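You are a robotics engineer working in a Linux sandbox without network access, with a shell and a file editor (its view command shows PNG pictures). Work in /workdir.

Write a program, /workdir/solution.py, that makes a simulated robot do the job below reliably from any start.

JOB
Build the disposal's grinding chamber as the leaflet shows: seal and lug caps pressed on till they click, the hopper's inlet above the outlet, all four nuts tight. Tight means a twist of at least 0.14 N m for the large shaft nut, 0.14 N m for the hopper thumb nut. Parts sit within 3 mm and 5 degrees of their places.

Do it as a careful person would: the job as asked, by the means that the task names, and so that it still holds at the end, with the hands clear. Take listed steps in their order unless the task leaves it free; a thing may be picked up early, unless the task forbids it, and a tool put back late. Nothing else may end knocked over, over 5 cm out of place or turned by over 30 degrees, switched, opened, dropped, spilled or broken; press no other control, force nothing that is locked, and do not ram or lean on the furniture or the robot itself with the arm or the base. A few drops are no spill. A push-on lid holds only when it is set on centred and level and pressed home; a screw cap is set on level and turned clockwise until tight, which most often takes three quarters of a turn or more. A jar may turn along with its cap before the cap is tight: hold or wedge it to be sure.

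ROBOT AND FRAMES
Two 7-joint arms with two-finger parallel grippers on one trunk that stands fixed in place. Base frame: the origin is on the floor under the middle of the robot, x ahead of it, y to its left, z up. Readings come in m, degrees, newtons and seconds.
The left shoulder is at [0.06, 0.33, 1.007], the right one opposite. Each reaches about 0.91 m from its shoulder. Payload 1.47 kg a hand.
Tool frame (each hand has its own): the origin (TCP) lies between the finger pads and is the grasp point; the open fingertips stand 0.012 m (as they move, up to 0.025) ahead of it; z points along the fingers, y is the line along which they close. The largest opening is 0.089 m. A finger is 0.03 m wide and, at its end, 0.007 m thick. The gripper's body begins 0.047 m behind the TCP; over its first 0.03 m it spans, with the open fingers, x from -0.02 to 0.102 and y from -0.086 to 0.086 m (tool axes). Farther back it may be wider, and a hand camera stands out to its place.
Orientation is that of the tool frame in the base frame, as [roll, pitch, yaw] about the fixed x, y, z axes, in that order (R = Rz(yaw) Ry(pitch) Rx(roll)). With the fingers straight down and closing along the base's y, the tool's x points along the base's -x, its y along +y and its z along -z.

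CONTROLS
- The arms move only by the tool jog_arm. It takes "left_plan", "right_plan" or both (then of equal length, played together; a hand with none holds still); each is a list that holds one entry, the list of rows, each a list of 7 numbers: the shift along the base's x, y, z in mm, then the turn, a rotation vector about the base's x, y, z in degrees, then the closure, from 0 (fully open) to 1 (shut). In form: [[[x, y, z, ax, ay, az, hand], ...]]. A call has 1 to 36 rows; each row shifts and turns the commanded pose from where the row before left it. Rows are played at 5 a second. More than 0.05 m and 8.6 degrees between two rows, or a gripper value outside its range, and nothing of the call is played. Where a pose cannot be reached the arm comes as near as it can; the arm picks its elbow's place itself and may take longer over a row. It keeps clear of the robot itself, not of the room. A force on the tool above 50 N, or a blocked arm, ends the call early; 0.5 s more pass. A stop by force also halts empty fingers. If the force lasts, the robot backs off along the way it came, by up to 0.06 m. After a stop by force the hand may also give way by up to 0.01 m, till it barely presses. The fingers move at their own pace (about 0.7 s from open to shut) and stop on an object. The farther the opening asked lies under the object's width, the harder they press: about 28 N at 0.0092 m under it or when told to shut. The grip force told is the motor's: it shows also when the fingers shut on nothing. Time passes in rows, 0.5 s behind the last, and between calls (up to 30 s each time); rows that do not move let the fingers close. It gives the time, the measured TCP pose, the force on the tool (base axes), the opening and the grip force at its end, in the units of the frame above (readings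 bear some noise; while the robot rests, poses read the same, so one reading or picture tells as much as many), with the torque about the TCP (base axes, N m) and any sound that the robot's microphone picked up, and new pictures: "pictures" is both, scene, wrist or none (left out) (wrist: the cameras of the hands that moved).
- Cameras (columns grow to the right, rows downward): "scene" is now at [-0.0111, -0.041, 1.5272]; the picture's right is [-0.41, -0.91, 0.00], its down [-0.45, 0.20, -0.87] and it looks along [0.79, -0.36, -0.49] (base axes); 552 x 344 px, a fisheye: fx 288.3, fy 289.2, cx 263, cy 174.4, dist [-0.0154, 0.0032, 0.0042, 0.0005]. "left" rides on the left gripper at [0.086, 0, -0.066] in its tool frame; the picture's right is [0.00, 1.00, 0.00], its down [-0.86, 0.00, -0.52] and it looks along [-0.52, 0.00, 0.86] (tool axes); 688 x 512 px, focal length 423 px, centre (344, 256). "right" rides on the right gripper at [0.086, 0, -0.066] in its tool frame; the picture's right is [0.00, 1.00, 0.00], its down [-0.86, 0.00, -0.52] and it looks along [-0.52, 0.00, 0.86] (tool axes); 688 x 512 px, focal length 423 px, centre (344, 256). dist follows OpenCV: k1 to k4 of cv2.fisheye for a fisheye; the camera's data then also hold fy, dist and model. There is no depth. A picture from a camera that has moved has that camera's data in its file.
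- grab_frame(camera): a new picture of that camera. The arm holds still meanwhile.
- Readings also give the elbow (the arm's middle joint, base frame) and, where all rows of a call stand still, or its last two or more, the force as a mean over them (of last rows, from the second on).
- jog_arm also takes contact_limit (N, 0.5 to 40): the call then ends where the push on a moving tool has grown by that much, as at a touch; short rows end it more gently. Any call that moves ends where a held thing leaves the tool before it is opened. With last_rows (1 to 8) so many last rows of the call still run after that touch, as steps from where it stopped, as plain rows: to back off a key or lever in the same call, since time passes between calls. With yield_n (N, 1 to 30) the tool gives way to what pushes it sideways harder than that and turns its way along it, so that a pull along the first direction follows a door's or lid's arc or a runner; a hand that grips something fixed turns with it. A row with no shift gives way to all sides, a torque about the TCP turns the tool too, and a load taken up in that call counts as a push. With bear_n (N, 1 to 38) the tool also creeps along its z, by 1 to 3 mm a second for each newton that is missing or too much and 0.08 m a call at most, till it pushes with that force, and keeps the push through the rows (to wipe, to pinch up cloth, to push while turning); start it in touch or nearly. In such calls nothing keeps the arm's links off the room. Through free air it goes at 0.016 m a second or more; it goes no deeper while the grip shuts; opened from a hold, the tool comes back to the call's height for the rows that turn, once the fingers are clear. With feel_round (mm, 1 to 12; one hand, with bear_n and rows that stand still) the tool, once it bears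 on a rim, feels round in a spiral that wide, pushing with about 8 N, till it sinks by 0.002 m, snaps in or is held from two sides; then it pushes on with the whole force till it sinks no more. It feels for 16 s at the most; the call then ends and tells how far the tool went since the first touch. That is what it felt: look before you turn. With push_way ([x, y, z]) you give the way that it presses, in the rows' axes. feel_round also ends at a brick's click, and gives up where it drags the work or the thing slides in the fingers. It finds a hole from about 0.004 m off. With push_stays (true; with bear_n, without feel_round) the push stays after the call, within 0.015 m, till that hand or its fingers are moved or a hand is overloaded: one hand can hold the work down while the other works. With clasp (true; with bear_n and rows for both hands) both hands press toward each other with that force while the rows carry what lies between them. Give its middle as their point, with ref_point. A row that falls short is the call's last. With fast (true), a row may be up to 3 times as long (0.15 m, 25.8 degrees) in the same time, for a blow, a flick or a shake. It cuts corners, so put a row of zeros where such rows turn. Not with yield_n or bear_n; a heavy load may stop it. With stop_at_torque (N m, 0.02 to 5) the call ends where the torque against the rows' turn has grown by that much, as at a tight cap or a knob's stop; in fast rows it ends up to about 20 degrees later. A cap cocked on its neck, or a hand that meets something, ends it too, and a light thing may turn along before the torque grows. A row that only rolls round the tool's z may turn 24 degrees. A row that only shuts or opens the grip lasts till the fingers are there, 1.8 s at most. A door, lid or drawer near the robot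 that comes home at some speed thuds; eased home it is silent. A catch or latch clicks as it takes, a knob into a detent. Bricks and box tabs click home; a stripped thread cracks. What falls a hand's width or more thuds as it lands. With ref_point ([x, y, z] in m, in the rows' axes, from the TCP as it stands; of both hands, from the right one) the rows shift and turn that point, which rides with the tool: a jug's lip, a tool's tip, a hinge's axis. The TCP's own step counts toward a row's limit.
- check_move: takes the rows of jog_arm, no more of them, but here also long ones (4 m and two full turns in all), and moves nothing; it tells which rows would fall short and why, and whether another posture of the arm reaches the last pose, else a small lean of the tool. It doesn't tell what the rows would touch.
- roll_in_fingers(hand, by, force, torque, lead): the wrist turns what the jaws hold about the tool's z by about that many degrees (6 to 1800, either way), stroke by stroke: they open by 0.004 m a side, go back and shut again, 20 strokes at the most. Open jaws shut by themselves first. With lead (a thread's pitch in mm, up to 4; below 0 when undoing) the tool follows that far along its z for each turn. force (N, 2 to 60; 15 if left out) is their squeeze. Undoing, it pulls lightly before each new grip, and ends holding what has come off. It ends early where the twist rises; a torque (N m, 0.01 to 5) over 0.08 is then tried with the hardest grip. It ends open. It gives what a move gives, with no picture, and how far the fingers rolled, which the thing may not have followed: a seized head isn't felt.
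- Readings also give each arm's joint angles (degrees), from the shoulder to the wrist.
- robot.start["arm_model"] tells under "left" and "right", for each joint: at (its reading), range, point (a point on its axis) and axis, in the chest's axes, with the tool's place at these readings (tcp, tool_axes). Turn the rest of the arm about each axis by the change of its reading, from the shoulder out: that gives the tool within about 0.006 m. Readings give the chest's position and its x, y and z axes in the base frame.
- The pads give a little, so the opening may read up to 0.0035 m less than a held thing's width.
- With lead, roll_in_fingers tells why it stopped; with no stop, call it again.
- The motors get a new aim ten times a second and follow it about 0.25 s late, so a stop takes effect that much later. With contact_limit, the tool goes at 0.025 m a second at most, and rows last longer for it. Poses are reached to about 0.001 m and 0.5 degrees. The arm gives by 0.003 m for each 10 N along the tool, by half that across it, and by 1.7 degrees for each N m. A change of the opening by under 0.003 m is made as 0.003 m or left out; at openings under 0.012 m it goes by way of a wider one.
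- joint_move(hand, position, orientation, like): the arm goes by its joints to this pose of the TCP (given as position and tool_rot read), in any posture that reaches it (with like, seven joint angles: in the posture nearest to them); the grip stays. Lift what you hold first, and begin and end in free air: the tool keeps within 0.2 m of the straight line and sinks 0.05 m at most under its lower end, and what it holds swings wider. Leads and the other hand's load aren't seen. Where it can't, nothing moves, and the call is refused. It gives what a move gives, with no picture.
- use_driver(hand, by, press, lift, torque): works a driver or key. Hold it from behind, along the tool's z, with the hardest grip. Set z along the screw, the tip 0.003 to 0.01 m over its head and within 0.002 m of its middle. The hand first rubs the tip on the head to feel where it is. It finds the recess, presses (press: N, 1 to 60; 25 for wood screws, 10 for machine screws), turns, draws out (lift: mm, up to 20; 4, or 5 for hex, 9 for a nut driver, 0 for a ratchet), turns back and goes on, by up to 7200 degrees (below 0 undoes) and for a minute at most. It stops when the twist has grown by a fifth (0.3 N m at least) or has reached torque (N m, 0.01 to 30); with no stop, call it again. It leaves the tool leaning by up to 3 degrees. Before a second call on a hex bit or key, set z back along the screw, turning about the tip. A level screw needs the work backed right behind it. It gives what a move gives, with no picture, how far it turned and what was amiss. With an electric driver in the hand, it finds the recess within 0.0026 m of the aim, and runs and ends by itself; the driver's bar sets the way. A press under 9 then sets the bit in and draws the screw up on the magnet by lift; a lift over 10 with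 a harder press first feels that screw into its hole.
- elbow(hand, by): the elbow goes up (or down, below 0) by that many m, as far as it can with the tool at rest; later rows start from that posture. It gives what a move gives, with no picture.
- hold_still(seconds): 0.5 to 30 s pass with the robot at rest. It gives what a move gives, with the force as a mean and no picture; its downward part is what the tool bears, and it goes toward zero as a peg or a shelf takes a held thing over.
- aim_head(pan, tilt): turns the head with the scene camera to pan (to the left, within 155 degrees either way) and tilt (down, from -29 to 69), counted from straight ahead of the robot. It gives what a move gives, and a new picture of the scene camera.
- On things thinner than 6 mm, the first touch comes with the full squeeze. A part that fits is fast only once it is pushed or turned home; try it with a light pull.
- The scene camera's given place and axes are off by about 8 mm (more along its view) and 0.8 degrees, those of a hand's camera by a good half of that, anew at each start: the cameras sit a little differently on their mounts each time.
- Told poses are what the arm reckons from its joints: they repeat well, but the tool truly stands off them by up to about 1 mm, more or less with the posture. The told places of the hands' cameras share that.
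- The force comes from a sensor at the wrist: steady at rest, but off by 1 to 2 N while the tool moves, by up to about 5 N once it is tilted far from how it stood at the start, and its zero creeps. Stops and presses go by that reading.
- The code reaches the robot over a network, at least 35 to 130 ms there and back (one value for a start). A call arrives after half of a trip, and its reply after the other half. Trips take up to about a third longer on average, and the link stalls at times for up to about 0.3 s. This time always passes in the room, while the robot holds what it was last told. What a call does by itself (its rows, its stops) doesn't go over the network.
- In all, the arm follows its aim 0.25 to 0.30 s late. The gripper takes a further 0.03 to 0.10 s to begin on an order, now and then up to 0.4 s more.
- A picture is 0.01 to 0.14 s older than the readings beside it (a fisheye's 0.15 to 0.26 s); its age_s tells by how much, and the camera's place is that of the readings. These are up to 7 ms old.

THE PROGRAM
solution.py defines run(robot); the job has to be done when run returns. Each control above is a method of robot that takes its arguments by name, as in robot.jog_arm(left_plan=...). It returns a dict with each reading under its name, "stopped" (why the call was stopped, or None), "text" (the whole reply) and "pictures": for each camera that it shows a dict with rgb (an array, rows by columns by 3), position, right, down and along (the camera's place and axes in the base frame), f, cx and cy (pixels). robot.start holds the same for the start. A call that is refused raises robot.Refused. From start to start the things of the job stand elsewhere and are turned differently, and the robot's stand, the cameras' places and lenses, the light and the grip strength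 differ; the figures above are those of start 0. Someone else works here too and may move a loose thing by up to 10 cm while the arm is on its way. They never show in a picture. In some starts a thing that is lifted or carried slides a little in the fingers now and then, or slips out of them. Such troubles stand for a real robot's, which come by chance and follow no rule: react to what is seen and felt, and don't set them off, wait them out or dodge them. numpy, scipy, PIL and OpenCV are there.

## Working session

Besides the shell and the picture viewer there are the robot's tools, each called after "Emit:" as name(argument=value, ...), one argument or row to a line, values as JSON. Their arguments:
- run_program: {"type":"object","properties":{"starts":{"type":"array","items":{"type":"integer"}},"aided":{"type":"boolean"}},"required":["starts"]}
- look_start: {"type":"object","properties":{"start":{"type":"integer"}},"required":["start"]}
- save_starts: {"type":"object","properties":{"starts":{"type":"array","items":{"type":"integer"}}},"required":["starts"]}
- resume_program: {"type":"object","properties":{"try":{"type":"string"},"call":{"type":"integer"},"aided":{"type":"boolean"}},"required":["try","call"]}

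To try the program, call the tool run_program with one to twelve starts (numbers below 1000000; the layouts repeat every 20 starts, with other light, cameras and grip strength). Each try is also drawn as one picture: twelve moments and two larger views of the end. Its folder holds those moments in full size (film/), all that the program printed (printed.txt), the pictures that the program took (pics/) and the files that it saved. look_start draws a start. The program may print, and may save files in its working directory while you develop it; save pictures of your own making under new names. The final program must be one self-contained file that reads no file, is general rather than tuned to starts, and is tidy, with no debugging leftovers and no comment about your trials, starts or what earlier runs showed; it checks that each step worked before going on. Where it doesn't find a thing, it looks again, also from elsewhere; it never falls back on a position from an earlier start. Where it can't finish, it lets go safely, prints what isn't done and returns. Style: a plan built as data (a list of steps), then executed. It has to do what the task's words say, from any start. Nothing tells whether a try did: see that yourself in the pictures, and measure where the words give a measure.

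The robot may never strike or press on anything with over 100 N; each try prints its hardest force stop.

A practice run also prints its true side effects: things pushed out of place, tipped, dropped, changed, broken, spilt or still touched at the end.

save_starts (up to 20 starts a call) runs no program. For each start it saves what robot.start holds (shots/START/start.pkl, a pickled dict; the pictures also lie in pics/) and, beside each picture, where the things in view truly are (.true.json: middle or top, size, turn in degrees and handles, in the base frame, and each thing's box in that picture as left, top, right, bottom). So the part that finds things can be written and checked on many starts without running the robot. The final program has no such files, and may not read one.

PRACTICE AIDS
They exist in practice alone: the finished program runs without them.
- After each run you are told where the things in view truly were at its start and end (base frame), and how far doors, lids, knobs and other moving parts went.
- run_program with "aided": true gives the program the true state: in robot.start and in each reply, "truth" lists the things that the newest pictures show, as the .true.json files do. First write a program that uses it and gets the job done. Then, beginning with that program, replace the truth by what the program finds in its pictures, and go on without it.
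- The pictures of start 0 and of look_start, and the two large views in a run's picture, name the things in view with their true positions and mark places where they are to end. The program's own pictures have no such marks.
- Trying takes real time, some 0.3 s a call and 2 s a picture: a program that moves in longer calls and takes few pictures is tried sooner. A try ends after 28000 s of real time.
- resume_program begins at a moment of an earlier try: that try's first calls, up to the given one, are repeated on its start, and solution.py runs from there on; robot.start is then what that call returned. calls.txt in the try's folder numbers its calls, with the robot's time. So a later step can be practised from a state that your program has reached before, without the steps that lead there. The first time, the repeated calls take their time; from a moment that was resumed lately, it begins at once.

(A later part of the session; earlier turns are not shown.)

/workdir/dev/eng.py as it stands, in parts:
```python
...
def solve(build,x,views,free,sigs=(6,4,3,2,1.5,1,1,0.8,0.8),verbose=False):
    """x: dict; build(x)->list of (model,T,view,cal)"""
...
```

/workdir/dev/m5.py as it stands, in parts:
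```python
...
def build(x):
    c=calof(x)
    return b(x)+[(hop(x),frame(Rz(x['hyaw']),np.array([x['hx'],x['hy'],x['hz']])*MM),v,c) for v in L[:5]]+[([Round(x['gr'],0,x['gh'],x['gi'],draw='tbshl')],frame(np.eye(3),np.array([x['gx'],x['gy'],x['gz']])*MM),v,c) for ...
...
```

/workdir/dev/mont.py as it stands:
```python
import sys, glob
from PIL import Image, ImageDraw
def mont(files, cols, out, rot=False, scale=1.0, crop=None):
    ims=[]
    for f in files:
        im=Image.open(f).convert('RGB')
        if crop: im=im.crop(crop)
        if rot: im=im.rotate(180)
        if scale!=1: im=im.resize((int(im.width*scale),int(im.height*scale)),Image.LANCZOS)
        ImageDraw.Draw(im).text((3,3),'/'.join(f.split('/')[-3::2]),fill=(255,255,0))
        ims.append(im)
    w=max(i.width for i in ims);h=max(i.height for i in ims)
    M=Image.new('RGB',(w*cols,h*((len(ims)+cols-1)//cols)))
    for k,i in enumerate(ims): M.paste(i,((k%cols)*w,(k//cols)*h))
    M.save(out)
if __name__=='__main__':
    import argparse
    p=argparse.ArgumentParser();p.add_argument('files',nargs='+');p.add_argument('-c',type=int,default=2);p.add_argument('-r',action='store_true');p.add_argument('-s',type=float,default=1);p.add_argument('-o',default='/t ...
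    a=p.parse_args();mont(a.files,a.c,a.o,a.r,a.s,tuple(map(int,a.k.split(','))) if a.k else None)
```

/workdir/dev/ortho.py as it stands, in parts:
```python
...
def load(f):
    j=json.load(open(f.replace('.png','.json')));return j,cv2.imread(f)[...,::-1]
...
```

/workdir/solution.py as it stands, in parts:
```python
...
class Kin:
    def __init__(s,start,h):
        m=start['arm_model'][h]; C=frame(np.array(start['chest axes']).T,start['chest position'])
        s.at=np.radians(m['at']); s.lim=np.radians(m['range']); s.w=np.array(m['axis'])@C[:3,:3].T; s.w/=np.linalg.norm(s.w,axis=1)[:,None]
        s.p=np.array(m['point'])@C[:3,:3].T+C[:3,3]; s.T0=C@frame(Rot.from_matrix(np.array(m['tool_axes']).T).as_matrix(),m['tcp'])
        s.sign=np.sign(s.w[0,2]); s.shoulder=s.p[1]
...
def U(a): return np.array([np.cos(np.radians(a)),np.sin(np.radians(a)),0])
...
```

View /tmp/m.png

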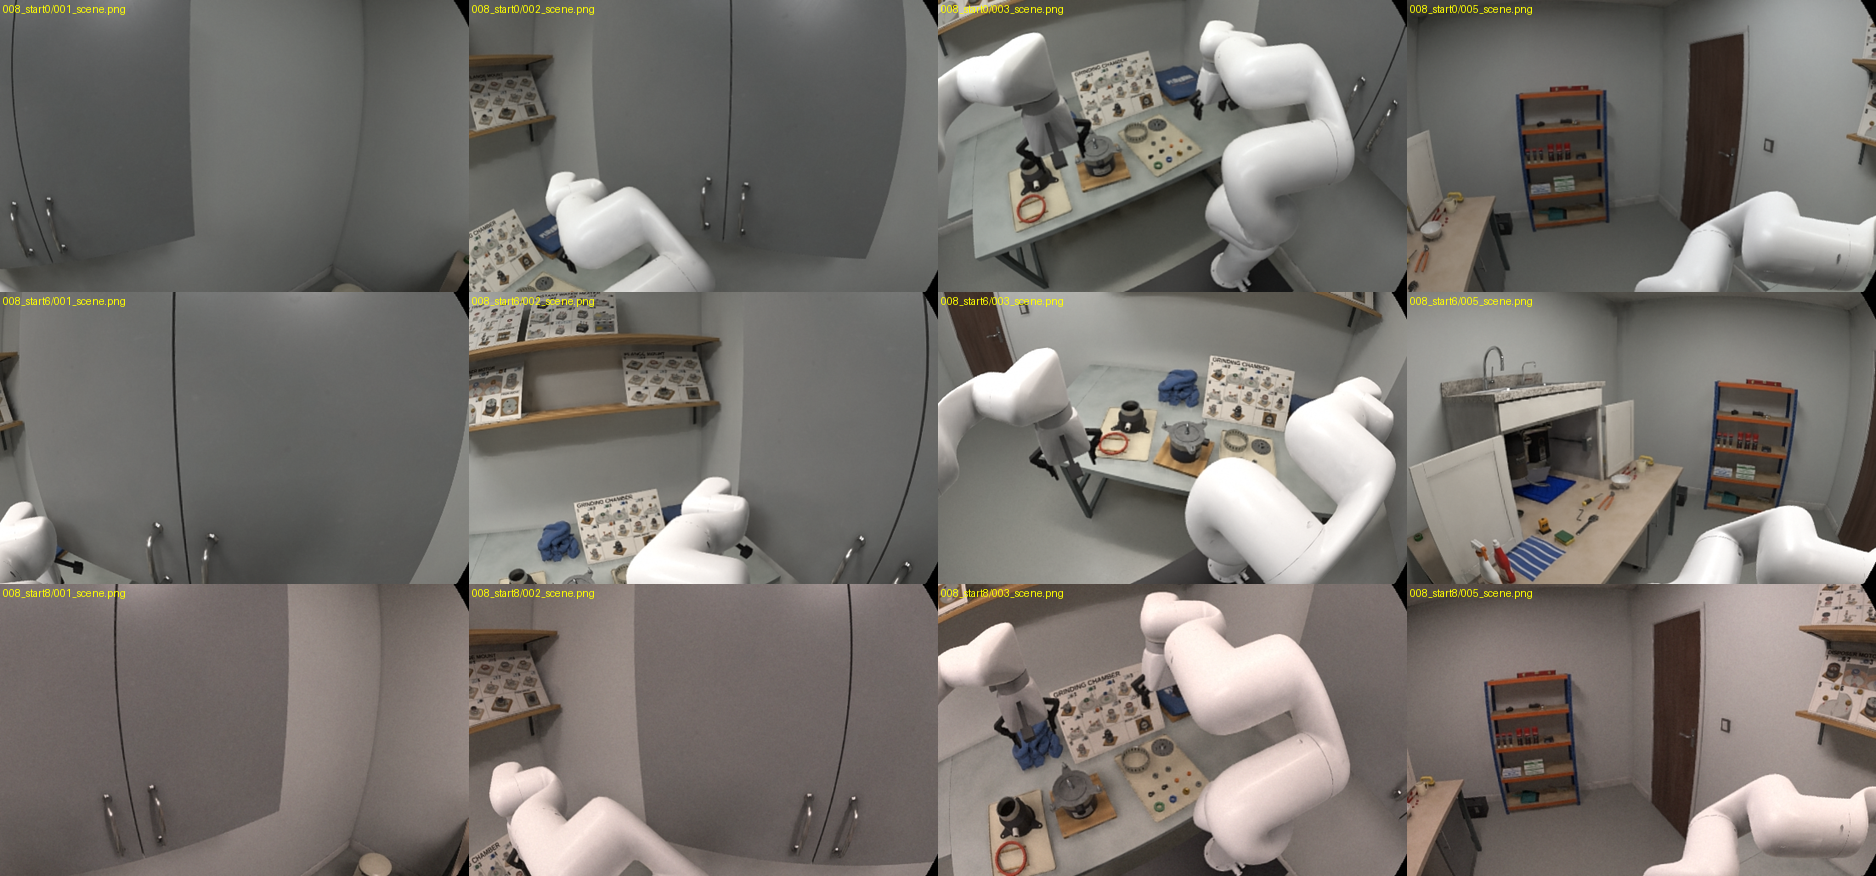

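```bash
mkdir -p /workdir/src && cd /workdir/src && cat > a_geometry.py <<'E'
"""Builds the grinding chamber of a waste disposal as its leaflet shows.

Every part is known by its shape and found by fitting that shape's edges to the hand cameras' pictures.
Lengths are in mm, angles in degrees, and poses are 4x4 matrices in the base frame.
"""
from dataclasses import dataclass, field
from functools import lru_cache

import cv2
import numpy as np
from scipy.spatial.transform import Rotation

inv, norm = np.linalg.inv, np.linalg.norm
UP = np.array([0.0, 0.0, 1.0])


class Trouble(Exception):
    """Something did not go as intended."""


# ---------------------------------------------------------------- geometry

def spin(vector):
    return Rotation.from_rotvec(vector, degrees=True).as_matrix()


def unspin(matrix):
    return Rotation.from_matrix(matrix).as_rotvec(degrees=True)


def frame(place=(0, 0, 0), axes=np.eye(3)):
    pose = np.eye(4)
    pose[:3, :3], pose[:3, 3] = axes, place
    return pose


def level(place=(0, 0, 0), yaw=0.0):
    return frame(place, spin(yaw * UP))


def shifted(pose, by):
    return frame(pose[:3, 3] + by, pose[:3, :3])


def apply(pose, points):
    return points @ pose[:3, :3].T + pose[:3, 3]


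def heading(angle):
    angle = np.radians(angle)
    return np.stack([np.cos(angle), np.sin(angle), 0 * angle], -1)


def bearing(vector):
    return float(np.degrees(np.arctan2(vector[1], vector[0])))


def yaw_of(pose):
    return bearing(pose[:3, 0])


def tilt_of(pose):
    return float(np.degrees(np.arccos(np.clip(pose[2, 2], -1, 1))))


def wrap(angle, period=360):
    return (angle + period / 2) % period - period / 2


def apart(a, b):
    """Level distance between two poses."""
    return float(norm(a[:2, 3] - b[:2, 3]))


def attitude(azimuth, lean=0.0):
    """Axes of a tool that points down, its camera toward the azimuth and its fingers leaning that way."""
    return spin(azimuth * UP) @ spin([0, -lean, 0]) @ np.diag([1.0, -1.0, -1.0])


def between(a, b, share):
    return frame(a[:3, 3] + share * (b[:3, 3] - a[:3, 3]), spin(share * unspin(b[:3, :3] @ a[:3, :3].T)) @ a[:3, :3])


class Round:
    """A tube. `show` lists its edges that can be seen: top, bottom, sides, the hole's top and its low end."""

    def __init__(self, radius, low, high, hole=0.0, at=np.eye(4), show="tbsh", rough=False):
        self.radius, self.low, self.high, self.hole = radius, low, high, hole
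        self.at, self.back, self.show, self.rough = at, inv(at), show, rough

    def edges(self, eye):
        for mark, radius, z in (("t", self.radius, self.high), ("b", self.radius, self.low),
                                ("h", self.hole, self.high), ("l", self.hole, self.low)):
            if mark in self.show and radius:
                angles = np.linspace(0, 360, int(12 + 1.8 * radius), endpoint=False)
                yield radius * heading(angles) + z * UP, heading(angles + 90)
        if "s" in self.show:
            half = np.degrees(np.arccos(min(1.0, self.radius / norm(eye[:2]))))
            heights = np.linspace(self.low, self.high, 7)[1:-1, None] * UP
            for side in (-half, half):
                yield self.radius * heading(bearing(eye) + side) + heights, np.tile(UP, (5, 1))

    def hides(self, points, eye, skin=0.2):
        rays = eye - points
        ends = np.clip((np.array([[self.low + skin], [self.high - skin]]) - points[:, 2]) / (rays[:, 2] + 1e-9), 0, 1)
        first, last = ends.min(0), ends.max(0)
        start, way = points[:, :2], rays[:, :2]
        nearest = np.clip(-(start * way).sum(1) / ((way * way).sum(1) + 1e-9), first, last)
        off = [norm(start + way * t[:, None], axis=1) for t in (nearest, first, last)]
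        return (last > first) & (off[0] < self.radius - skin) & (np.maximum(off[1], off[2]) > self.hole + skin)

    def gap(self, points):
        off = norm(points[:, :2], axis=1)
        across = np.maximum(off - self.radius, self.hole - off) if self.hole else off - self.radius
        return np.maximum(across, np.maximum(self.low - points[:, 2], points[:, 2] - self.high))

    def skin(self):
        ring = self.radius * heading(np.linspace(0, 360, int(8 + self.radius / 2), endpoint=False))
        return np.concatenate([ring + z * UP for z in np.linspace(self.low, self.high, 3)])


class Slab:
    """A prism over a convex, counterclockwise outline. `show` lists its top and bottom edges that can be seen."""

    def __init__(self, outline, low, high, at=np.eye(4), show="tb", rough=False):
        self.corners = np.c_[np.array(outline, float), np.zeros(len(outline))]
        self.low, self.high, self.at, self.back, self.show, self.rough = low, high, at, inv(at), show, rough
        self.sides = np.roll(self.corners, -1, 0) - self.corners
        outward = np.cross(self.sides, UP) / norm(self.sides, axis=1)[:, None]
        self.normals = np.r_[outward, [UP, -UP]]
        self.offsets = np.r_[(outward * self.corners).sum(1), high, -low]

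    def rim(self, spacing):
        counts = np.ceil(norm(self.sides, axis=1) / spacing).astype(int)
        shares = np.concatenate([(np.arange(n) + 0.5) / n for n in counts])[:, None]
        sides = np.repeat(self.sides, counts, 0)
        return np.repeat(self.corners, counts, 0) + shares * sides, sides / norm(sides, axis=1)[:, None]

    def edges(self, eye):
        points, ways = self.rim(np.sqrt(norm(self.sides, axis=1).max()) / 2)
        for mark, z in (("t", self.high), ("b", self.low)):
            if mark in self.show:
                yield points + z * UP, ways

    def hides(self, points, eye, skin=0.2):
        slopes = (eye - points) @ self.normals.T + 1e-9
        crossings = (self.offsets - skin - points @ self.normals.T) / slopes
        return np.where(slopes < 0, crossings, 0).max(1) < np.where(slopes > 0, crossings, 1).min(1).clip(None, 1)

    def gap(self, points):
        return (points @ self.normals.T - self.offsets).max(1)

    def skin(self):
        rim = np.r_[self.corners, self.rim(9)[0]]
        return np.concatenate([rim + z * UP for z in np.linspace(self.low, self.high, int(2 + (self.high - self.low) / 12))])


def box(xs, ys, zs, **more):
    (x0, x1), (y0, y1) = sorted(xs), sorted(ys)
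    return Slab([(x0, y0), (x1, y0), (x1, y1), (x0, y1)], *sorted(zs), **more)


def mirrored(half):
    """The outline that has these corners, given outward along x, on either side of the x axis."""
    return [(x, -y) for x, y in half] + half[::-1]


class Shape:
    """A rigid set of solids."""

    def __init__(self, *solids):
        self.solids = solids
        self.skin = np.concatenate([apply(s.at, s.skin()) for s in solids])
        self.radius, self.size = norm(self.skin[:, :2], axis=1).max(), norm(self.skin, axis=1).max()
        self.low, self.high = self.skin[:, 2].min(), self.skin[:, 2].max()

    def edges(self, eye, rough):
        """Points and directions of the edges that face the eye; the rough ones only serve to find the shape."""
        found = [(apply(s.at, points), ways @ s.at[:3, :3].T) for s in self.solids if rough or not s.rough
                 for points, ways in s.edges(apply(s.back, eye))]
        points, ways = (np.concatenate(column) for column in zip(*found))
        open_ = ~self.hides(points, eye)
        return points[open_], ways[open_]

    def hides(self, points, eye):
        return np.any([s.hides(apply(s.back, points), apply(s.back, eye)) for s in self.solids], 0)

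    def gap(self, points):
        return np.min([s.gap(apply(s.back, points)) for s in self.solids], 0)

E
cat > /workdir/dev/geo2.py <<'E'
import sys,glob,json;sys.path.insert(0,'/workdir/dev')
from eng import *
import m1,pickle
x0=pickle.load(open('/tmp/x2.pkl','rb'));print({k:round(float(v),2) for k,v in x0.items()})
E
ls /tmp/x2.pkl /tmp/s4 | head -5; cd /workdir/dev && python3 geo2.py; cd ..; python3 dev/mont.py runs/012_start1/pics/*.png -c 4 -s 0.68; ls runs/012_start1/pics/*.png | wc -l
```

```text
/tmp/x2.pkl

/tmp/s4:
029_right.json
029_right.png
{'x': 444.8, 'y': -23.25, 'z': 860.92, 'yaw': -93.34, 'c0': 2.36, 'c1': 0.5, 'c2': 6.1, 'c3': -0.32, 'c4': 0.03, 'c5': -0.12, 'cf': -0.01, 'ck': 0.19, 'rf': 69.05, 'hf': 5.81, 'rr': 49.17, 'rri': 44.06, 'hr': 3.57, 'rc': 8.7, 'hc': 8.68, 'rs': 6.21, 'hs': 39.0, 'rt': 3.97, 'ht': 50.13, 'R': 92.05, 'rb': 8.91, 'hb': 8.06, 'rst': 2.8, 'hst': 26.1, 'e0': 19.1, 'e1': 95.81, 'e2': 10.48, 'e3': 102.8, 'e4': 4.81}
10
```

View /tmp/m.png

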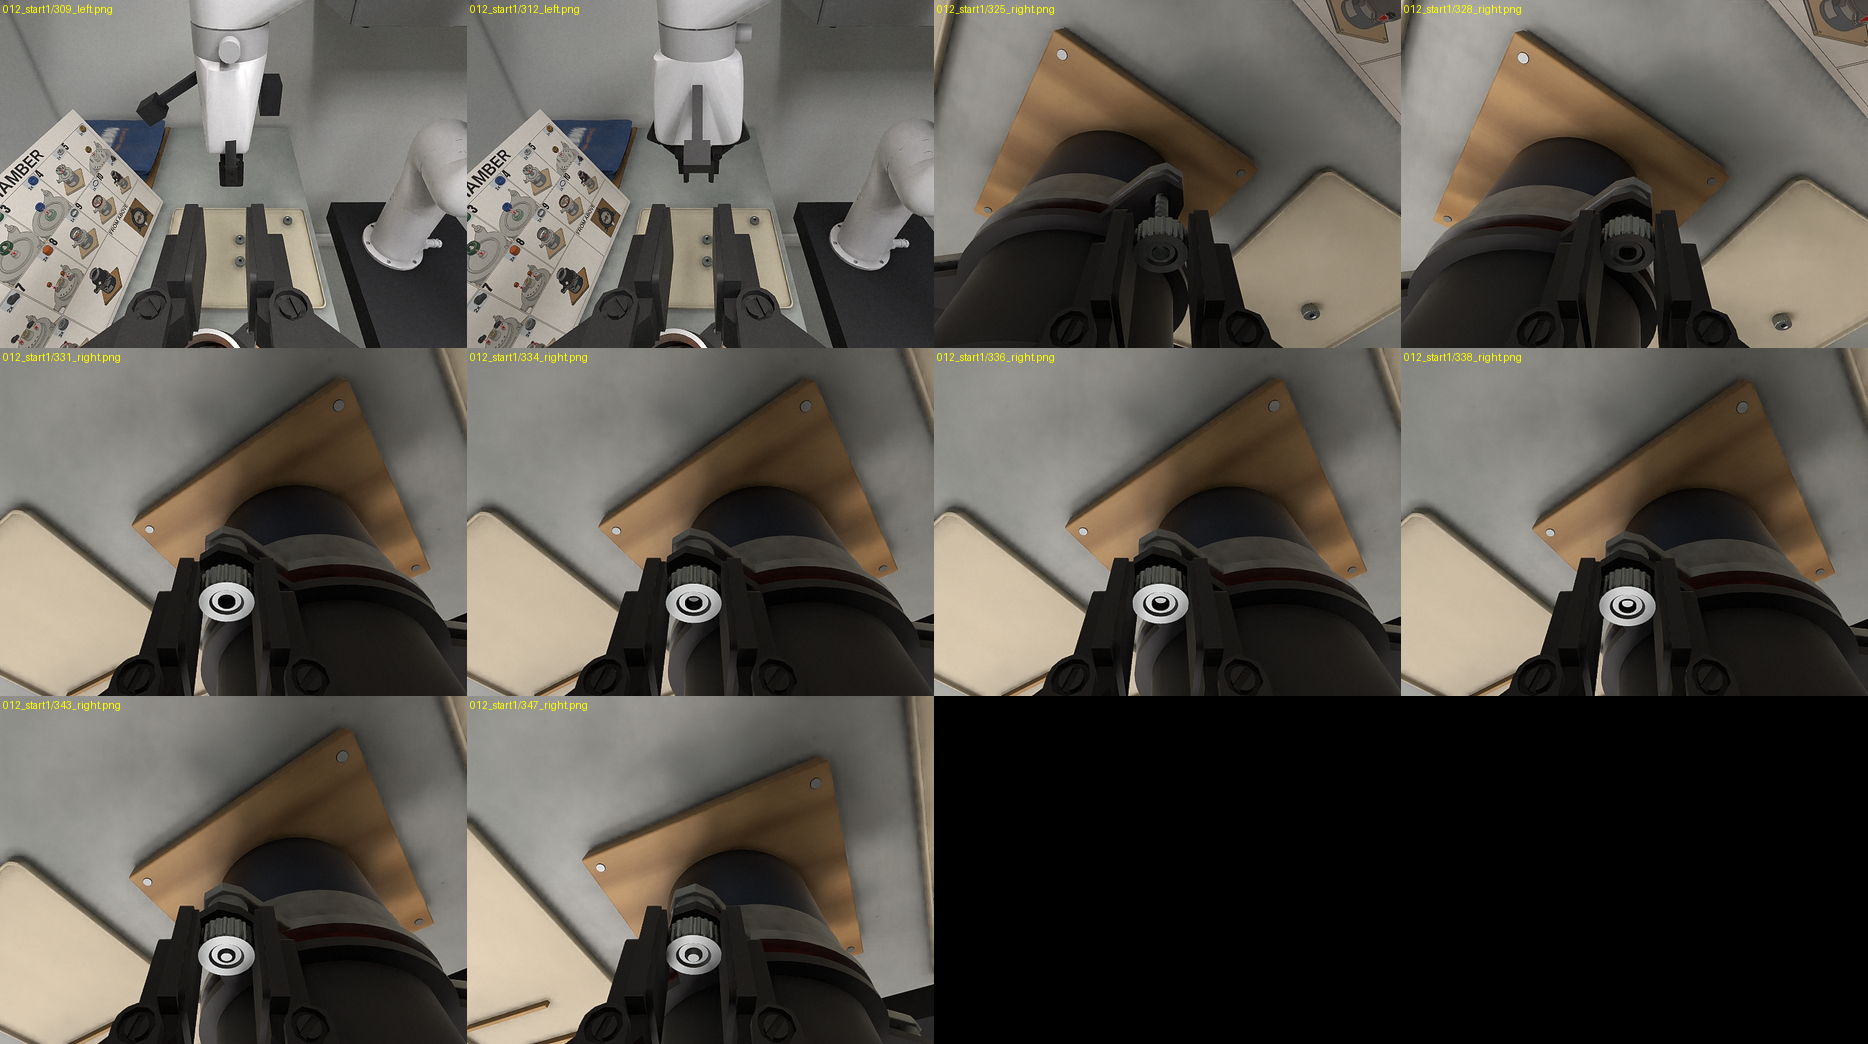

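```bash
cd /workdir/src && cat > b_catalogue.py <<'E'

# ---------------------------------------------------------------- the things of the job

@dataclass(eq=False)
class Grip:
    """How a kind of part is held."""
    width: float                # opening of the fingers on it
    tips: float                 # height of the fingertips over its underside
    offset: float = 0.0         # from its axis to the wall that is pinched; 0 to hold it across
    slack: float = 10.0         # how much wider the fingers open around it
    squeeze: float = 15.0       # how far under its width they are told to shut
    lean: float = 25.0          # the most that the tool may lean
    step: float = 15.0          # the azimuths at which it can be held are multiples of this


@dataclass(eq=False)
class Kind:
    name: str
    shape: Shape
    period: float = 0.0         # the turn after which it looks the same; 0 if it is round
    hue: float | None = None    # None if it is grey or black
    patch: tuple = (0, 0)       # radius and height of a circle on which its colour shows
    grip: Grip | None = None


@dataclass(eq=False)
class Thing:
    kind: Kind
    pose: np.ndarray
    score: float = 0.0

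    def __post_init__(self):
        self.shape = self.kind.shape

    @property
    def place(self):
        return self.pose[:3, 3]

    def gap(self, points):
        return self.shape.gap(apply(inv(self.pose), points))


STUDS = [level(92 * heading(angle), angle) for angle in (90, 210, 330)]
PINS = [level((x, 0, 0)) for x in (-31, 31)]
FLANGE = 121.0                  # the motor's origin is the top of its flange, this far above the table
TRAY_FLOOR = 4.0
STICKS = 12.0
FINGER = 15.0                   # half of a finger's width


def ears(low, high, root, show):
    return [Slab(mirrored([root, (95.8, 10.5), (102.8, 4.8)]), low, high, level(yaw=yaw_of(stud)), show) for stud in STUDS]


def pipe(radius, height, start, end):
    return Round(radius, start, end, at=frame(height * UP, spin([90, 0, 0])), show="ts", rough=True)


def tray(width, length, *more):
    x, y = width / 2, length / 2
    rims = [box((s * (x - 4), s * x), (9 - y, y - 9), (0, 11), show="t") for s in (-1, 1)]
    rims += [box((9 - x, x - 9), (s * (y - 4), s * y), (0, 11), show="t") for s in (-1, 1)]
    return Shape(box((-x, x), (-y, y), (0, TRAY_FLOOR), show=""), *rims, *more)


MOTOR = Kind("motor", Shape(
    Round(69.05, -5.8, 0, show="tb"), Round(49.17, 0, 3.55, 44.06, show="tbhl"),
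    Round(8.7, 0, 8.8), Round(6.2, 8.8, 19, show="s"), Round(6.2, 19, 39, show=""),
    Round(4, 39, 49.2, show="s"), Round(3, 49.2, 50.1, show="t"),
    *ears(-5.8, 0, (60, 19.1), "tb"),
    *[solid for stud in STUDS for solid in (
        Round(8.9, 0, 8, at=stud), Round(2.85, 8, 25.3, at=stud, show="s"), Round(2.1, 25.3, 26.1, at=stud, show="t"))],
    Round(62, -50, -5.8, show="b", rough=True), Round(60, -107, -50, show="bs", rough=True), pipe(15, -30, 55, 90),
    box((-100, 100), (-100, 100), (-FLANGE, -107), show="t", rough=True)), period=360)
PARTS_TRAY = Kind("parts tray", tray(250, 330), period=180)
HOPPER_TRAY = Kind("hopper tray", tray(220, 360), period=180)

SEAL = Kind("shaft seal", Shape(Round(18, 0, 9, 9.3, show="tbshl")), hue=135, patch=(16.5, 9),
            grip=Grip(36, 1.5, squeeze=3.5, lean=15))
SPACER = Kind("shaft spacer", Shape(Round(13, 0, 10, 6.8, show="tbshl")), hue=218, patch=(10, 10),
              grip=Grip(25.5, 1.5, lean=15))
FLYWHEEL = Kind("flywheel", Shape(
    Round(47, 0, 4), Round(14, 4, 20, 6.75, show="tbs"),
    *[solid for pin in PINS for solid in (Round(3.45, 4, 13, at=pin), Round(2.5, 13, 19, at=pin, show="ts"))],
    *[Round(2.6, 3.99, 4, at=level(39 * heading(side + angle)), show="t") for side in (90, 270) for angle in range(-40, 41, 20)]),
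    period=180, patch=(23, 4), grip=Grip(26.4, 5.5))
SHAFT_NUT = Kind("shaft nut", Shape(Round(13, 0, 12, 4.4)), hue=42, patch=(9, 12), grip=Grip(26, 1.5, lean=0))
LUG = Kind("swivel lug", Shape(Round(8.5, 0, 9, 4, show="tbshl"), Slab(mirrored([(5, 6), (15.3, 4.15)]), 0, 9)),
           period=360, patch=(6.2, 9), grip=Grip(16.8, 1.5, lean=15, step=180))
CAP = Kind("lug cap", Shape(Round(7.5, 0, 10)), hue=22, patch=(4, 10), grip=Grip(14.8, 1.5, lean=0))
RING = Kind("grind ring", Shape(Round(54, 0, 36, 50.45, show="tbshl")), patch=(52.2, 36),
            grip=Grip(5.5, 26, offset=51.2, slack=12, lean=20))
GASKET = Kind("body gasket", Shape(Round(64, 0, 8, 55, show="tbshl")), hue=6, patch=(59.5, 8),
              grip=Grip(10.7, 4, offset=58.5, lean=0))
HOPPER = Kind("hopper", Shape(
    Round(68, 0, 5, 55, show="tbs"), Round(58.5, 5, 60, 55, show="tbs"),
    *[Round(58.5 - 4 * k, 60 + 5.75 * (k - 1), 60 + 5.75 * k, 37.8, show="") for k in (1, 2, 3, 4)],
    Round(42.5, 83, 105, 37.8), *ears(0, 5, (59, 19.1), "tb"),
    *[Round(4.35, 4.99, 5, at=stud, show="t") for stud in STUDS], pipe(10, 40, 58, 90)),
    period=360, patch=(50, 72), grip=Grip(85, 89, slack=4))
THUMB_NUT = Kind("thumb nut", Shape(Round(11, 0, 12, 3.35)), patch=(8.5, 12), grip=Grip(22, 1.5, lean=0))


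def fingertips(opening):
    """How far the fingertips stand ahead of the TCP."""
    return float(np.sqrt(52 ** 2 - (opening - 20) ** 2 / 4) - 27)


@lru_cache(None)
def hand_kind(opening):
    tip, half = fingertips(opening), opening / 2
    fingers = [solid for s in (-1, 1) for solid in (
        box((-FINGER, FINGER), (s * half, s * (half + 7)), (tip - 17, tip)),
        box((-FINGER, FINGER), (s * half, s * (half + 13)), (tip - 45, tip - 17)),
        box((-FINGER, FINGER), (s * half, s * (half + 26)), (tip - 58, tip - 45)),
        box((-FINGER, FINGER), (s * half, s * max(64, half + 42)), (-75, tip - 58)))]
    return Kind("hand", Shape(*fingers, box((-20, 26), (-52, 52), (-110, -47)), Round(42, -300, -110),
                              box((-57, -20), (-22, 22), (-122, -78)), box((72, 104), (-17, 17), (-100, -66))))

E
cat > c_vision.py <<'E'

# ---------------------------------------------------------------- vision

class View:
    """A picture, with the camera's pose corrected by the error of its mount."""

    def __init__(self, picture, mount=np.eye(4), hand=None):
        axes = Rotation.from_matrix(np.array([picture[name] for name in ("right", "down", "along")]).T).as_matrix()
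        self.told, self.mount, self.hand = frame(1000 * np.array(picture["position"]), axes), mount, hand
        self.focal = np.array([picture["f"], picture.get("fy", picture["f"])])
        self.centre = np.array([picture["cx"], picture["cy"]]) - 0.5
        self.fisheye = picture.get("dist")
        self.rgb = np.asarray(picture["rgb"], np.float32)
        self.image = cv2.GaussianBlur(np.log(self.rgb + 25), (0, 0), 0.7)

    @property
    def pose(self):
        return self.told @ self.mount

    @property
    def eye(self):
        return self.pose[:3, 3]

    def project(self, points):
        seen = apply(inv(self.pose), points)
        flat = seen[..., :2] / np.maximum(seen[..., 2:], 1.0)
        if self.fisheye:
            off = norm(flat, axis=-1, keepdims=True) + 1e-9
            angle = np.arctan(off)
            flat = flat / off * angle * np.polyval([*self.fisheye[::-1], 1], angle ** 2)
        return flat * self.focal + self.centre

    def within(self, pixels, border=4):
        return ((pixels > border) & (pixels < np.array(self.rgb.shape[1::-1]) - 1 - border)).all(-1)

    def shows(self, points, others):
        """Which of the points lie in the picture and behind nothing."""
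        shown = self.within(self.project(points))
        for thing in [*others, *([self.hand] if self.hand else [])]:
            back = inv(thing.pose)
            if shown.any():
                shown[shown] = ~thing.shape.hides(apply(back, points[shown]), apply(back, self.eye))
        return shown

    def sample(self, image, pixels, how=cv2.INTER_LINEAR):
        return cv2.remap(image, pixels.astype(np.float32), None, how, borderMode=cv2.BORDER_REPLICATE)

    def colour(self, points):
        """Median hue, saturation and brightness at the points."""
        rgb = np.median(self.sample(self.rgb, self.project(points)[None])[0], 0)
        return cv2.cvtColor(rgb[None, None] / 255, cv2.COLOR_RGB2HSV)[0, 0]

    def nearest_edges(self, points, ways, width):
        """For each point of an edge: the edge's normal in the picture, the pixel where it shows, and how clearly."""
        pixels = self.project(points)
        along = self.project(points + 0.1 * ways) - pixels
        along /= norm(along, axis=1)[:, None] + 1e-12
        normals = along[:, ::-1] * [-1, 1]
        steps = np.arange(-np.ceil(2.5 * width) - 1.5, np.ceil(2.5 * width) + 1.6, 0.5)
        lines = pixels[:, None] + normals[:, None] * steps[:, None]
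        profile = sum(self.sample(self.image, lines + side * along[:, None], cv2.INTER_CUBIC) for side in (-1, 0, 1)) / 3
        slope = norm(profile[:, 2:] - profile[:, :-2], axis=2) / np.sqrt(3)
        before, here, after, steps = slope[:, :-2], slope[:, 1:-1], slope[:, 2:], steps[2:-2]
        clear = ((here >= before) & (here > after)) * here ** 2 / (here ** 2 + 0.03 ** 2)
        best = np.arange(len(points)), (clear * here ** 0.3 * np.exp(-0.5 * (steps / (1.3 * width)) ** 2)).argmax(1)
        fine = 0.25 * (before[best] - after[best]) / (before[best] - 2 * here[best] + after[best] - 1e-9)
        return normals, pixels + normals * (steps[best[1]] + fine.clip(-0.5, 0.5))[:, None], clear[best]

    def edge_map(self, grid):
        """Edges on a level grid of points, as vectors of twice their direction, at most 1 long."""
        pixels = self.project(grid)
        spacing = norm(pixels[len(grid) // 2, len(grid) // 2] - pixels[len(grid) // 2, len(grid) // 2 - 1])
        image = self.sample(cv2.GaussianBlur(self.image, (0, 0), 0.3 + 0.35 * spacing), pixels)
        dx, dy = (cv2.Sobel(image, -1, *order, scale=1 / 8) for order in ((0, 1), (1, 0)))
        doubled = np.stack([(dy * dy - dx * dx).mean(2), -2 * (dx * dy).mean(2)], -1)
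        doubled *= (self.within(pixels) / (norm(doubled, axis=2) + 0.035 ** 2))[..., None].astype(np.float32)
        return doubled


def fit(kind, pose, views, slack, others=(), widths=(3, 2, 1.5, 1, 1), axes=np.eye(3), mount_slack=0.0, rough=False):
    """Moves a shape until its edges lie on those of the pictures, and tells how well they do.

    `slack` is the expected error of the pose along and about the given axes; `mount_slack` is that of
    the camera's mount, which is corrected in the views.
    """
    spread = np.r_[slack, np.zeros(6) + mount_slack] + 1e-4
    total, score = np.zeros(12), 0.0
    for width in widths:
        slopes, misses, weights, count = [], [], [], 0
        for view in views:
            points, ways = kind.shape.edges(apply(inv(pose), view.eye), rough)
            points, ways = apply(pose, points), ways @ pose[:3, :3].T
            shown = view.shows(points, others)
            count += len(points)
            if shown.any():
                points, camera = points[shown], view.pose[:3, :3]
                normals, found, clear = view.nearest_edges(points, ways[shown], width)
                pixels = view.project(points)
                push = np.stack([((view.project(points + 0.01 * e) - pixels) * normals).sum(1) * 100 for e in np.eye(3)], 1)
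                slopes.append(np.c_[push @ axes, np.radians(np.cross(points - pose[:3, 3], push) @ axes),
                                    -push @ camera, -np.radians(np.cross(points - view.eye, push) @ camera)])
                misses.append(((pixels - found) * normals).sum(1))
                weights.append(clear)
        if not slopes:
            return Thing(kind, pose)
        slopes, misses, weights = np.concatenate(slopes), np.concatenate(misses), np.concatenate(weights)
        step = np.zeros(12)
        for _ in range(5):
            trust = slopes.T * weights / (1 + ((misses + slopes @ step) / (0.6 * width)) ** 2) / max(1, width) ** 2
            step = -np.linalg.solve(trust @ slopes + np.diag(spread ** -2), trust @ misses + total * spread ** -2)
        total += step
        pose = frame(pose[:3, 3] + axes @ step[:3], spin(axes @ step[3:6]) @ pose[:3, :3])
        for view in views:
            view.mount = view.mount @ frame(step[6:9], spin(step[9:]))
        score = (weights * (abs(misses + slopes @ step) < 1)).sum() / max(len(misses), 0.2 * count)
    return Thing(kind, pose, float(score))


def search(kind, view, centre, reach, yaws=None, count=1):
    """The likeliest poses of an upright thing within `reach` of a point, at that point's height."""
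    shape = kind.shape
    cell = float(np.clip(norm(view.eye - centre) / view.focal[0] * (1 + shape.radius / 100), 0.7, 4))
    if yaws is None:
        yaws = np.arange(0, kind.period, np.degrees(2 * cell / shape.radius)) if kind.period else [0.0]
    half, pad = int(reach / cell) + 1, int(shape.radius / cell) + 2
    line = np.arange(-half - pad, half + pad + 1) * cell
    grid = np.stack(np.meshgrid(line, line, [0.0], indexing="ij"), -1)[:, :, 0] + centre
    edges_at = lru_cache(None)(lambda height: np.moveaxis(view.edge_map(grid + height * UP), 2, 0).copy())
    size = 2 * half + 1
    best, best_yaw = np.full((size, size), -1, np.float32), np.zeros((size, size))
    for yaw in yaws:
        pose = level(centre, yaw)
        points, ways = shape.edges(apply(inv(pose), view.eye), True)
        chosen = np.flatnonzero(abs(ways[:, 2]) < 0.01)
        chosen = chosen[np.linspace(0, len(chosen) - 1, min(len(chosen), 160)).astype(int)]
        total = np.zeros((size, size), np.float32)
        for point, way in zip(points[chosen] @ pose[:3, :3].T, ways[chosen] @ pose[:3, :3].T):
            i, j = np.round(point[:2] / cell).astype(int) + pad
            window = edges_at(round(point[2]))[:, i:i + size, j:j + size]
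            total += window[0] * np.float32(way[0] ** 2 - way[1] ** 2) + window[1] * np.float32(2 * way[0] * way[1])
        better = total / len(chosen) > best
        best[better], best_yaw[better] = total[better] / len(chosen), yaw
    poses, room = [], int(min(shape.radius, 12) / cell)
    for _ in range(count):
        i, j = np.unravel_index(best.argmax(), best.shape)
        if best[i, j] > 0.05:
            poses.append(level(grid[i + pad, j + pad], best_yaw[i, j]))
        best[max(0, i - room):i + room + 1, max(0, j - room):j + room + 1] = -1
    return poses

E
cat > /workdir/dev/lib.py <<'E'
import sys,glob,json,pickle,time,os
src=''.join(open(f).read() for f in sorted(glob.glob('/workdir/src/[a-z]_*.py')))
exec(compile(src,'solution.py','exec'))
from PIL import Image,ImageDraw
np.set_printoptions(precision=2,suppress=True,linewidth=180)
def pic(f):
    j=json.load(open(f.replace('.png','.json')));j['rgb']=cv2.imread(f)[...,::-1].copy();return j
CAM=frame((86,0,-66),Rotation.from_matrix(np.array([[0,1,0],[-.855,0,-.5185],[-.5185,0,.855]]).T).as_matrix())
def view(f,mount=np.eye(4),w=None):
    v=View(pic(f),mount);v.name=f
    if 'scene' not in f:
        v.tool=v.told@inv(CAM)
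        if w is not None: v.hand=Thing(hand_kind(w),v.tool)
    return v
def mnt(c): return frame(c[:3],spin(c[3:]))
R1=mnt([2.36,.5,6.1,-.32,.03,-.12]);L1=mnt([4.6,1.9,-3.5,-.22,-.46,.28])
def overlay(v,things,s=3,others=(),rough=True,crop=True,size=600,gamma=.7):
    im=cv2.resize(((v.rgb/255.)**gamma*255).astype(np.uint8),None,fx=s,fy=s,interpolation=cv2.INTER_CUBIC);U=[]
    for t in things:
        P,W=t.shape.edges(apply(inv(t.pose),v.eye),rough);P=apply(t.pose,P);W=W@t.pose[:3,:3].T;k=v.shows(P,[o for o in (*others,*things) if o is not t])
        if not k.any(): continue
        n,f,c=v.nearest_edges(P[k],W[k],1);uv=v.project(P[k]);U.append(uv)
        for p,o,w in zip(uv,norm(f-uv,axis=1),c): cv2.circle(im,tuple(np.round(((p+.5)*s-.5)*16).astype(int)),18,(0,255,0) if o<.8 and w>.4 else (255,0,255),-1,cv2.LINE_AA,4)
    im=Image.fromarray(im)
    if crop and U:
        uv=np.concatenate(U);c=(uv.max(0)+uv.min(0))/2*s;h=(uv.max(0)-uv.min(0)).max()*s/2+8*s
        im=im.crop((c[0]-h,c[1]-h,c[0]+h,c[1]+h)).resize((size,size),Image.LANCZOS)
    else: im=im.resize((size,int(size*im.height/im.width)),Image.LANCZOS)
    ImageDraw.Draw(im).text((3,3),'/'.join(getattr(v,'name','').split('/')[-3::2]),fill=(255,255,0));return im
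def sheet(ims,cols=3,out='/tmp/m.png'):
    w=max(i.width for i in ims);h=max(i.height for i in ims);M=Image.new('RGB',(w*cols,h*((len(ims)+cols-1)//cols)))
    for k,i in enumerate(ims): M.paste(i,((k%cols)*w,(k//cols)*h))
    M.save(out)
def desc(t): return '%-11s %s yaw %6.1f tilt %4.1f score %.2f'%(t.kind.name,t.place,yaw_of(t.pose),tilt_of(t.pose),t.score)
def tune(build,x,widths=(4,3,3,2,2,1.5,1,1),free=None):
    """build(x)->[(shape,pose,view,others)]; fits the numbers in x"""
    x=dict(x);free=free or list(x)
    def pts(x,keep=None):
        out=[]
        for n,(sh,T,v,oth) in enumerate(build(x)):
            eye=apply(inv(T),v.eye);E=[(apply(s.at,p),w@s.at[:3,:3].T) for s in sh.solids for p,w in s.edges(apply(s.back,eye))]
            P,W=(np.concatenate(c) for c in zip(*E));out.append((P,W,sh,T,v,oth,eye))
        return out
    for w in widths:
        M=[]
        for P,W,sh,T,v,oth,eye in pts(x):
            k=~sh.hides(P,eye)&v.shows(apply(T,P),oth);M.append((k,*v.nearest_edges(apply(T,P[k]),W[k]@T[:3,:3].T,w)))
        def res(x):
            return np.concatenate([((o[4].project(apply(o[3],o[0][m[0]]))-m[2])*m[1]).sum(1) for o,m in zip(pts(x),M)])
        r=res(x);J=[]
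        for k in free:
            try: J.append((res({**x,k:x[k]+1e-4})-r)/1e-4)
            except IndexError: J.append((r-res({**x,k:x[k]-1e-4}))/1e-4)
        J=np.array(J).T;w0=np.concatenate([m[3] for m in M]);dx=np.zeros(len(free))
        for it in range(5):
            ww=w0/(1+((r+J@dx)/(.6*w))**2);dx=-np.linalg.solve((J.T*ww)@J+1e-1*np.eye(len(free)),(J.T*ww)@r)
        for k,d in zip(free,dx): x[k]+=d
    print({k:round(float(v),2) for k,v in x.items()},round(np.mean((abs(r+J@dx)<1)*w0),2));return x
E
cd /workdir/dev && cat > t1.py <<'E'
from lib import *
V=[view(f,R1,89) for f in sorted(glob.glob('/tmp/s4/*.png'))[:14]]
t=time.time();m=fit(MOTOR,level((444,-24,861),-93),V[:3],(5,5,0,0,0,3));print(desc(m),time.time()-t)
Q=[view(f,R1,89) for f in sorted(glob.glob('../runs/012_start1/pics/*right.png'))]
L=[view(f,L1,89) for f in sorted(glob.glob('../runs/006_start1/pics/*left.png'))[1:14]]
h=Thing(HOPPER,level((516.65,247,744),-92.6))
sheet([overlay(v,[m]) for v in (V[3],V[7],V[10],L[11])]+[overlay(v,[h]) for v in (L[1],L[4])])
E
python3 t1.py
```

```text
motor       [444.77 -23.34 861.  ] yaw  -93.3 tilt  0.0 score 0.81 0.2653963565826416
```

View /tmp/m.png

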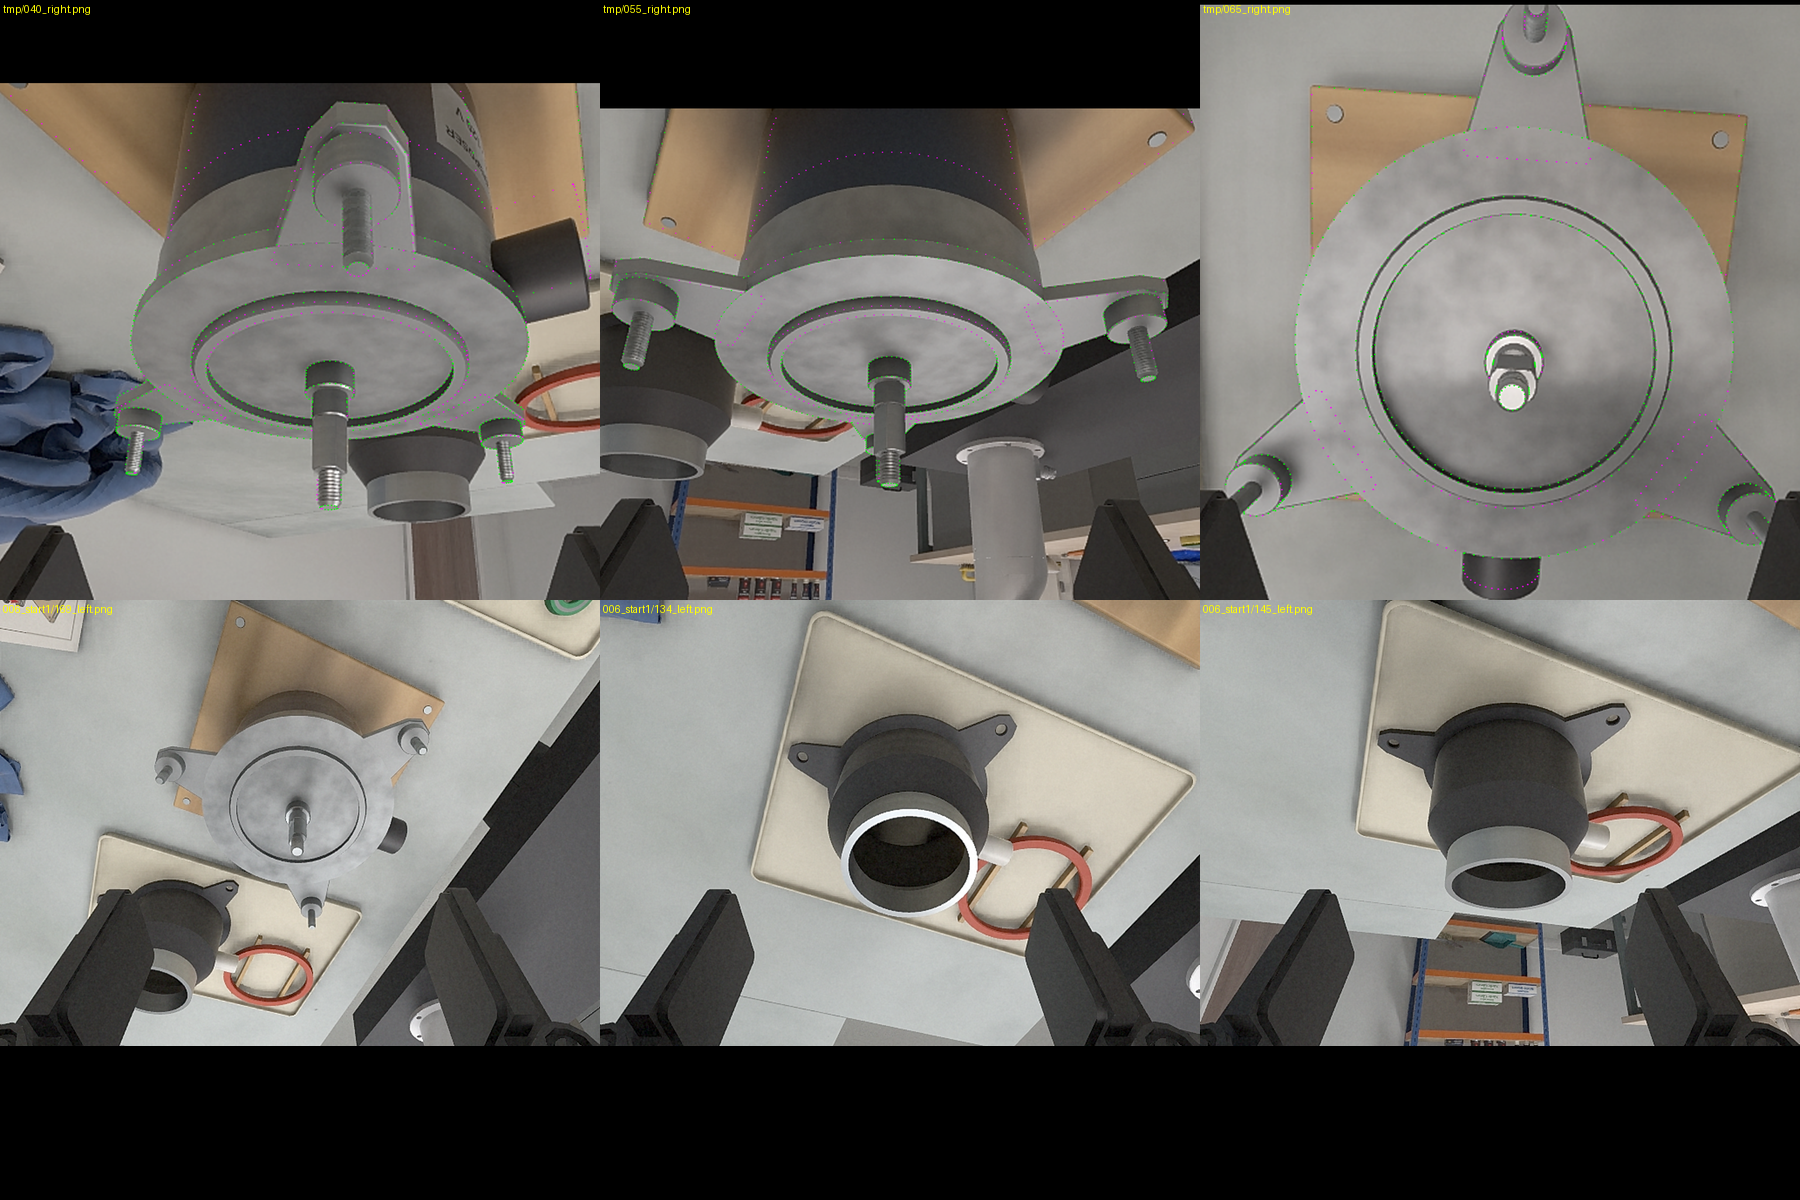

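```bash
cd /workdir/src && python3 - <<'E'
import re
s=open('a_geometry.py').read()
s=s.replace('''    """A prism over a convex, counterclockwise outline. `show` lists its top and bottom edges that can be seen."""''','''    """A prism over a convex, counterclockwise outline. `show` lists its top and bottom edges that can be seen.

    The side that closes the outline joins another solid and shows no edge.
    """''')
s=s.replace('''        counts = np.ceil(norm(self.sides, axis=1) / spacing).astype(int)
''','''        counts = np.r_[np.ceil(norm(self.sides[:-1], axis=1) / spacing).astype(int), 0]
''').replace('''(np.arange(n) + 0.5) / n for n in counts])''','''(np.arange(n) + 0.5) / n for n in counts[:-1]])''')
s=s.replace('''    return Slab([(x0, y0), (x1, y0), (x1, y1), (x0, y1)], *sorted(zs), **more)''','''    return Slab([(x0, y0), (x1, y0), (x1, y1), (x0, y1), (x0, y0 + 0.01)], *sorted(zs), **more)''')
open('a_geometry.py','w').write(s)
s=open('b_catalogue.py').read()
s=s.replace('(60, 19.1)','(66.7, 17.5)').replace('(59, 19.1)','(65.6, 17.7)').replace('(5, 6), (15.3','(6.2, 5.8), (15.3')
s=s.replace('def hand_kind(opening):','def hand_kind(opening, whole=False):').replace('''    return Kind("hand", Shape(*fingers, box((-20, 26), (-52, 52), (-110, -47)), Round(42, -300, -110),
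                              box((-57, -20), (-22, 22), (-122, -78)), box((72, 104), (-17, 17), (-100, -66))))''','''    body = [box((-20, 26), (-52, 52), (-110, -47)), Round(42, -300, -110),
            box((-57, -20), (-22, 22), (-122, -78)), box((72, 104), (-17, 17), (-100, -60))]
    return Kind("hand", Shape(*fingers, *(body if whole else [])))''')
open('b_catalogue.py','w').write(s)
E
cd ../dev && cat > t1.py <<'E'
from lib import *
V=[view(f,R1,89) for f in sorted(glob.glob('/tmp/s4/*.png'))[:14]]
M=level((444.8,-23.25,860.9),-93.34)
Q=[view(f,R1,27) for f in sorted(glob.glob('../runs/012_start1/pics/*right.png'))[:3]]
L=[view(f,L1,89) for f in sorted(glob.glob('../runs/006_start1/pics/*left.png'))[1:14]]
R=[view(f,R1,89) for f in sorted(glob.glob('../runs/006_start1/pics/*right.png'))[1:]]
def mot(x): return Shape(Round(69.05,-5.8,0,show=''),*ears(-5.8,0,(66.7,17.5),''),Round(x['r1'],x['z1'],-5.8,show='bs'),Round(x['r2'],x['zb'],x['z1'],show='bs'),pipe(x['pr'],x['pz'],60,x['pe']),box((-x['b'],x['b']),(-x['b'],x['b']),(-121,x['zb']),show='t'))
x=tune(lambda x:[(mot(x),M,v,()) for v in V+Q+L[10:13]],dict(r1=63,z1=-36,r2=62,zb=-107,pr=14,pz=-24,pe=88,b=100),widths=(8,6,4,4,3,2,2,1.5,1))
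m=Thing(Kind('m',mot(x)),M)
H=level((516.65,247,744),-92.6)
def hop(x): return Shape(Round(58.5,5,60,show=''),Round(42.5,60,105,show=''),pipe(x['r'],x['z'],58,x['e']))
x=tune(lambda x:[(hop(x),H,v,()) for v in L[:10]],dict(r=10,z=40,e=90),widths=(12,10,8,6,4,4,3,2,2,1.5,1))
h=Thing(Kind('m',hop(x)),H)
t=time.time();p=search(HOPPER_TRAY,L[0],np.array([450,270,740.]),60);print(p,time.time()-t)
ht=Thing(HOPPER_TRAY,p[0]);pt=Thing(PARTS_TRAY,level((406,-310,740),-90))
sheet([overlay(v,[m]) for v in (V[3],V[7],L[11])]+[overlay(v,[h,ht]) for v in (L[1],L[0])]+[overlay(R[0],[pt])])
E
python3 t1.py; grep -h -o '"name": "hopper tray"[^}]*' ../shots/*/pics/*.true.json | head -3
```

```text
{'r1': 64.42, 'z1': -32.24, 'r2': 63.34, 'zb': -103.57, 'pr': 14.28, 'pz': -17.88, 'pe': 87.46, 'b': 99.77} 0.83
"name": "hopper tray", "centre": [0.685, 0.256, 0.746], "size": [0.25, 0.33, 0.012], "yaw": -88.0, "tilt": 0, "foot_top_z": [0.74, 0.752], "box": [413, 197, 688, 448]
"name": "hopper tray", "centre": [0.685, 0.256, 0.746], "size": [0.25, 0.33, 0.012], "yaw": -88.0, "tilt": 0, "foot_top_z": [0.74, 0.752]
"name": "hopper tray", "centre": [0.685, 0.256, 0.746], "size": [0.25, 0.33, 0.012], "yaw": -88.0, "tilt": 0, "foot_top_z": [0.74, 0.752], "box": [124, 106, 195, 182]Traceback (most recent call last):
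  File "/workdir/dev/t1.py", line 12, in <module>
    x=tune(lambda x:[(hop(x),H,v,()) for v in L[:10]],dict(r=10,z=40,e=90),widths=(12,10,8,6,4,4,3,2,2,1.5,1))
  File "/workdir/dev/lib.py", line 47, in tune
    k=~sh.hides(P,eye)&v.shows(apply(T,P),oth);M.append((k,*v.nearest_edges(apply(T,P[k]),W[k]@T[:3,:3].T,w)))
                                                            ~~~~~~~~~~~~~~~^^^^^^^^^^^^^^^^^^^^^^^^^^^^^^^^^
  File "solution.py", line 374, in nearest_edges
  File "solution.py", line 374, in <genexpr>
  File "solution.py", line 359, in sample
cv2.error: OpenCV(4.12.0) /io/opencv/modules/imgproc/src/imgwarp.cpp:1703: error: (-215:Assertion failed) !_map1.empty() in function 'remap'
```

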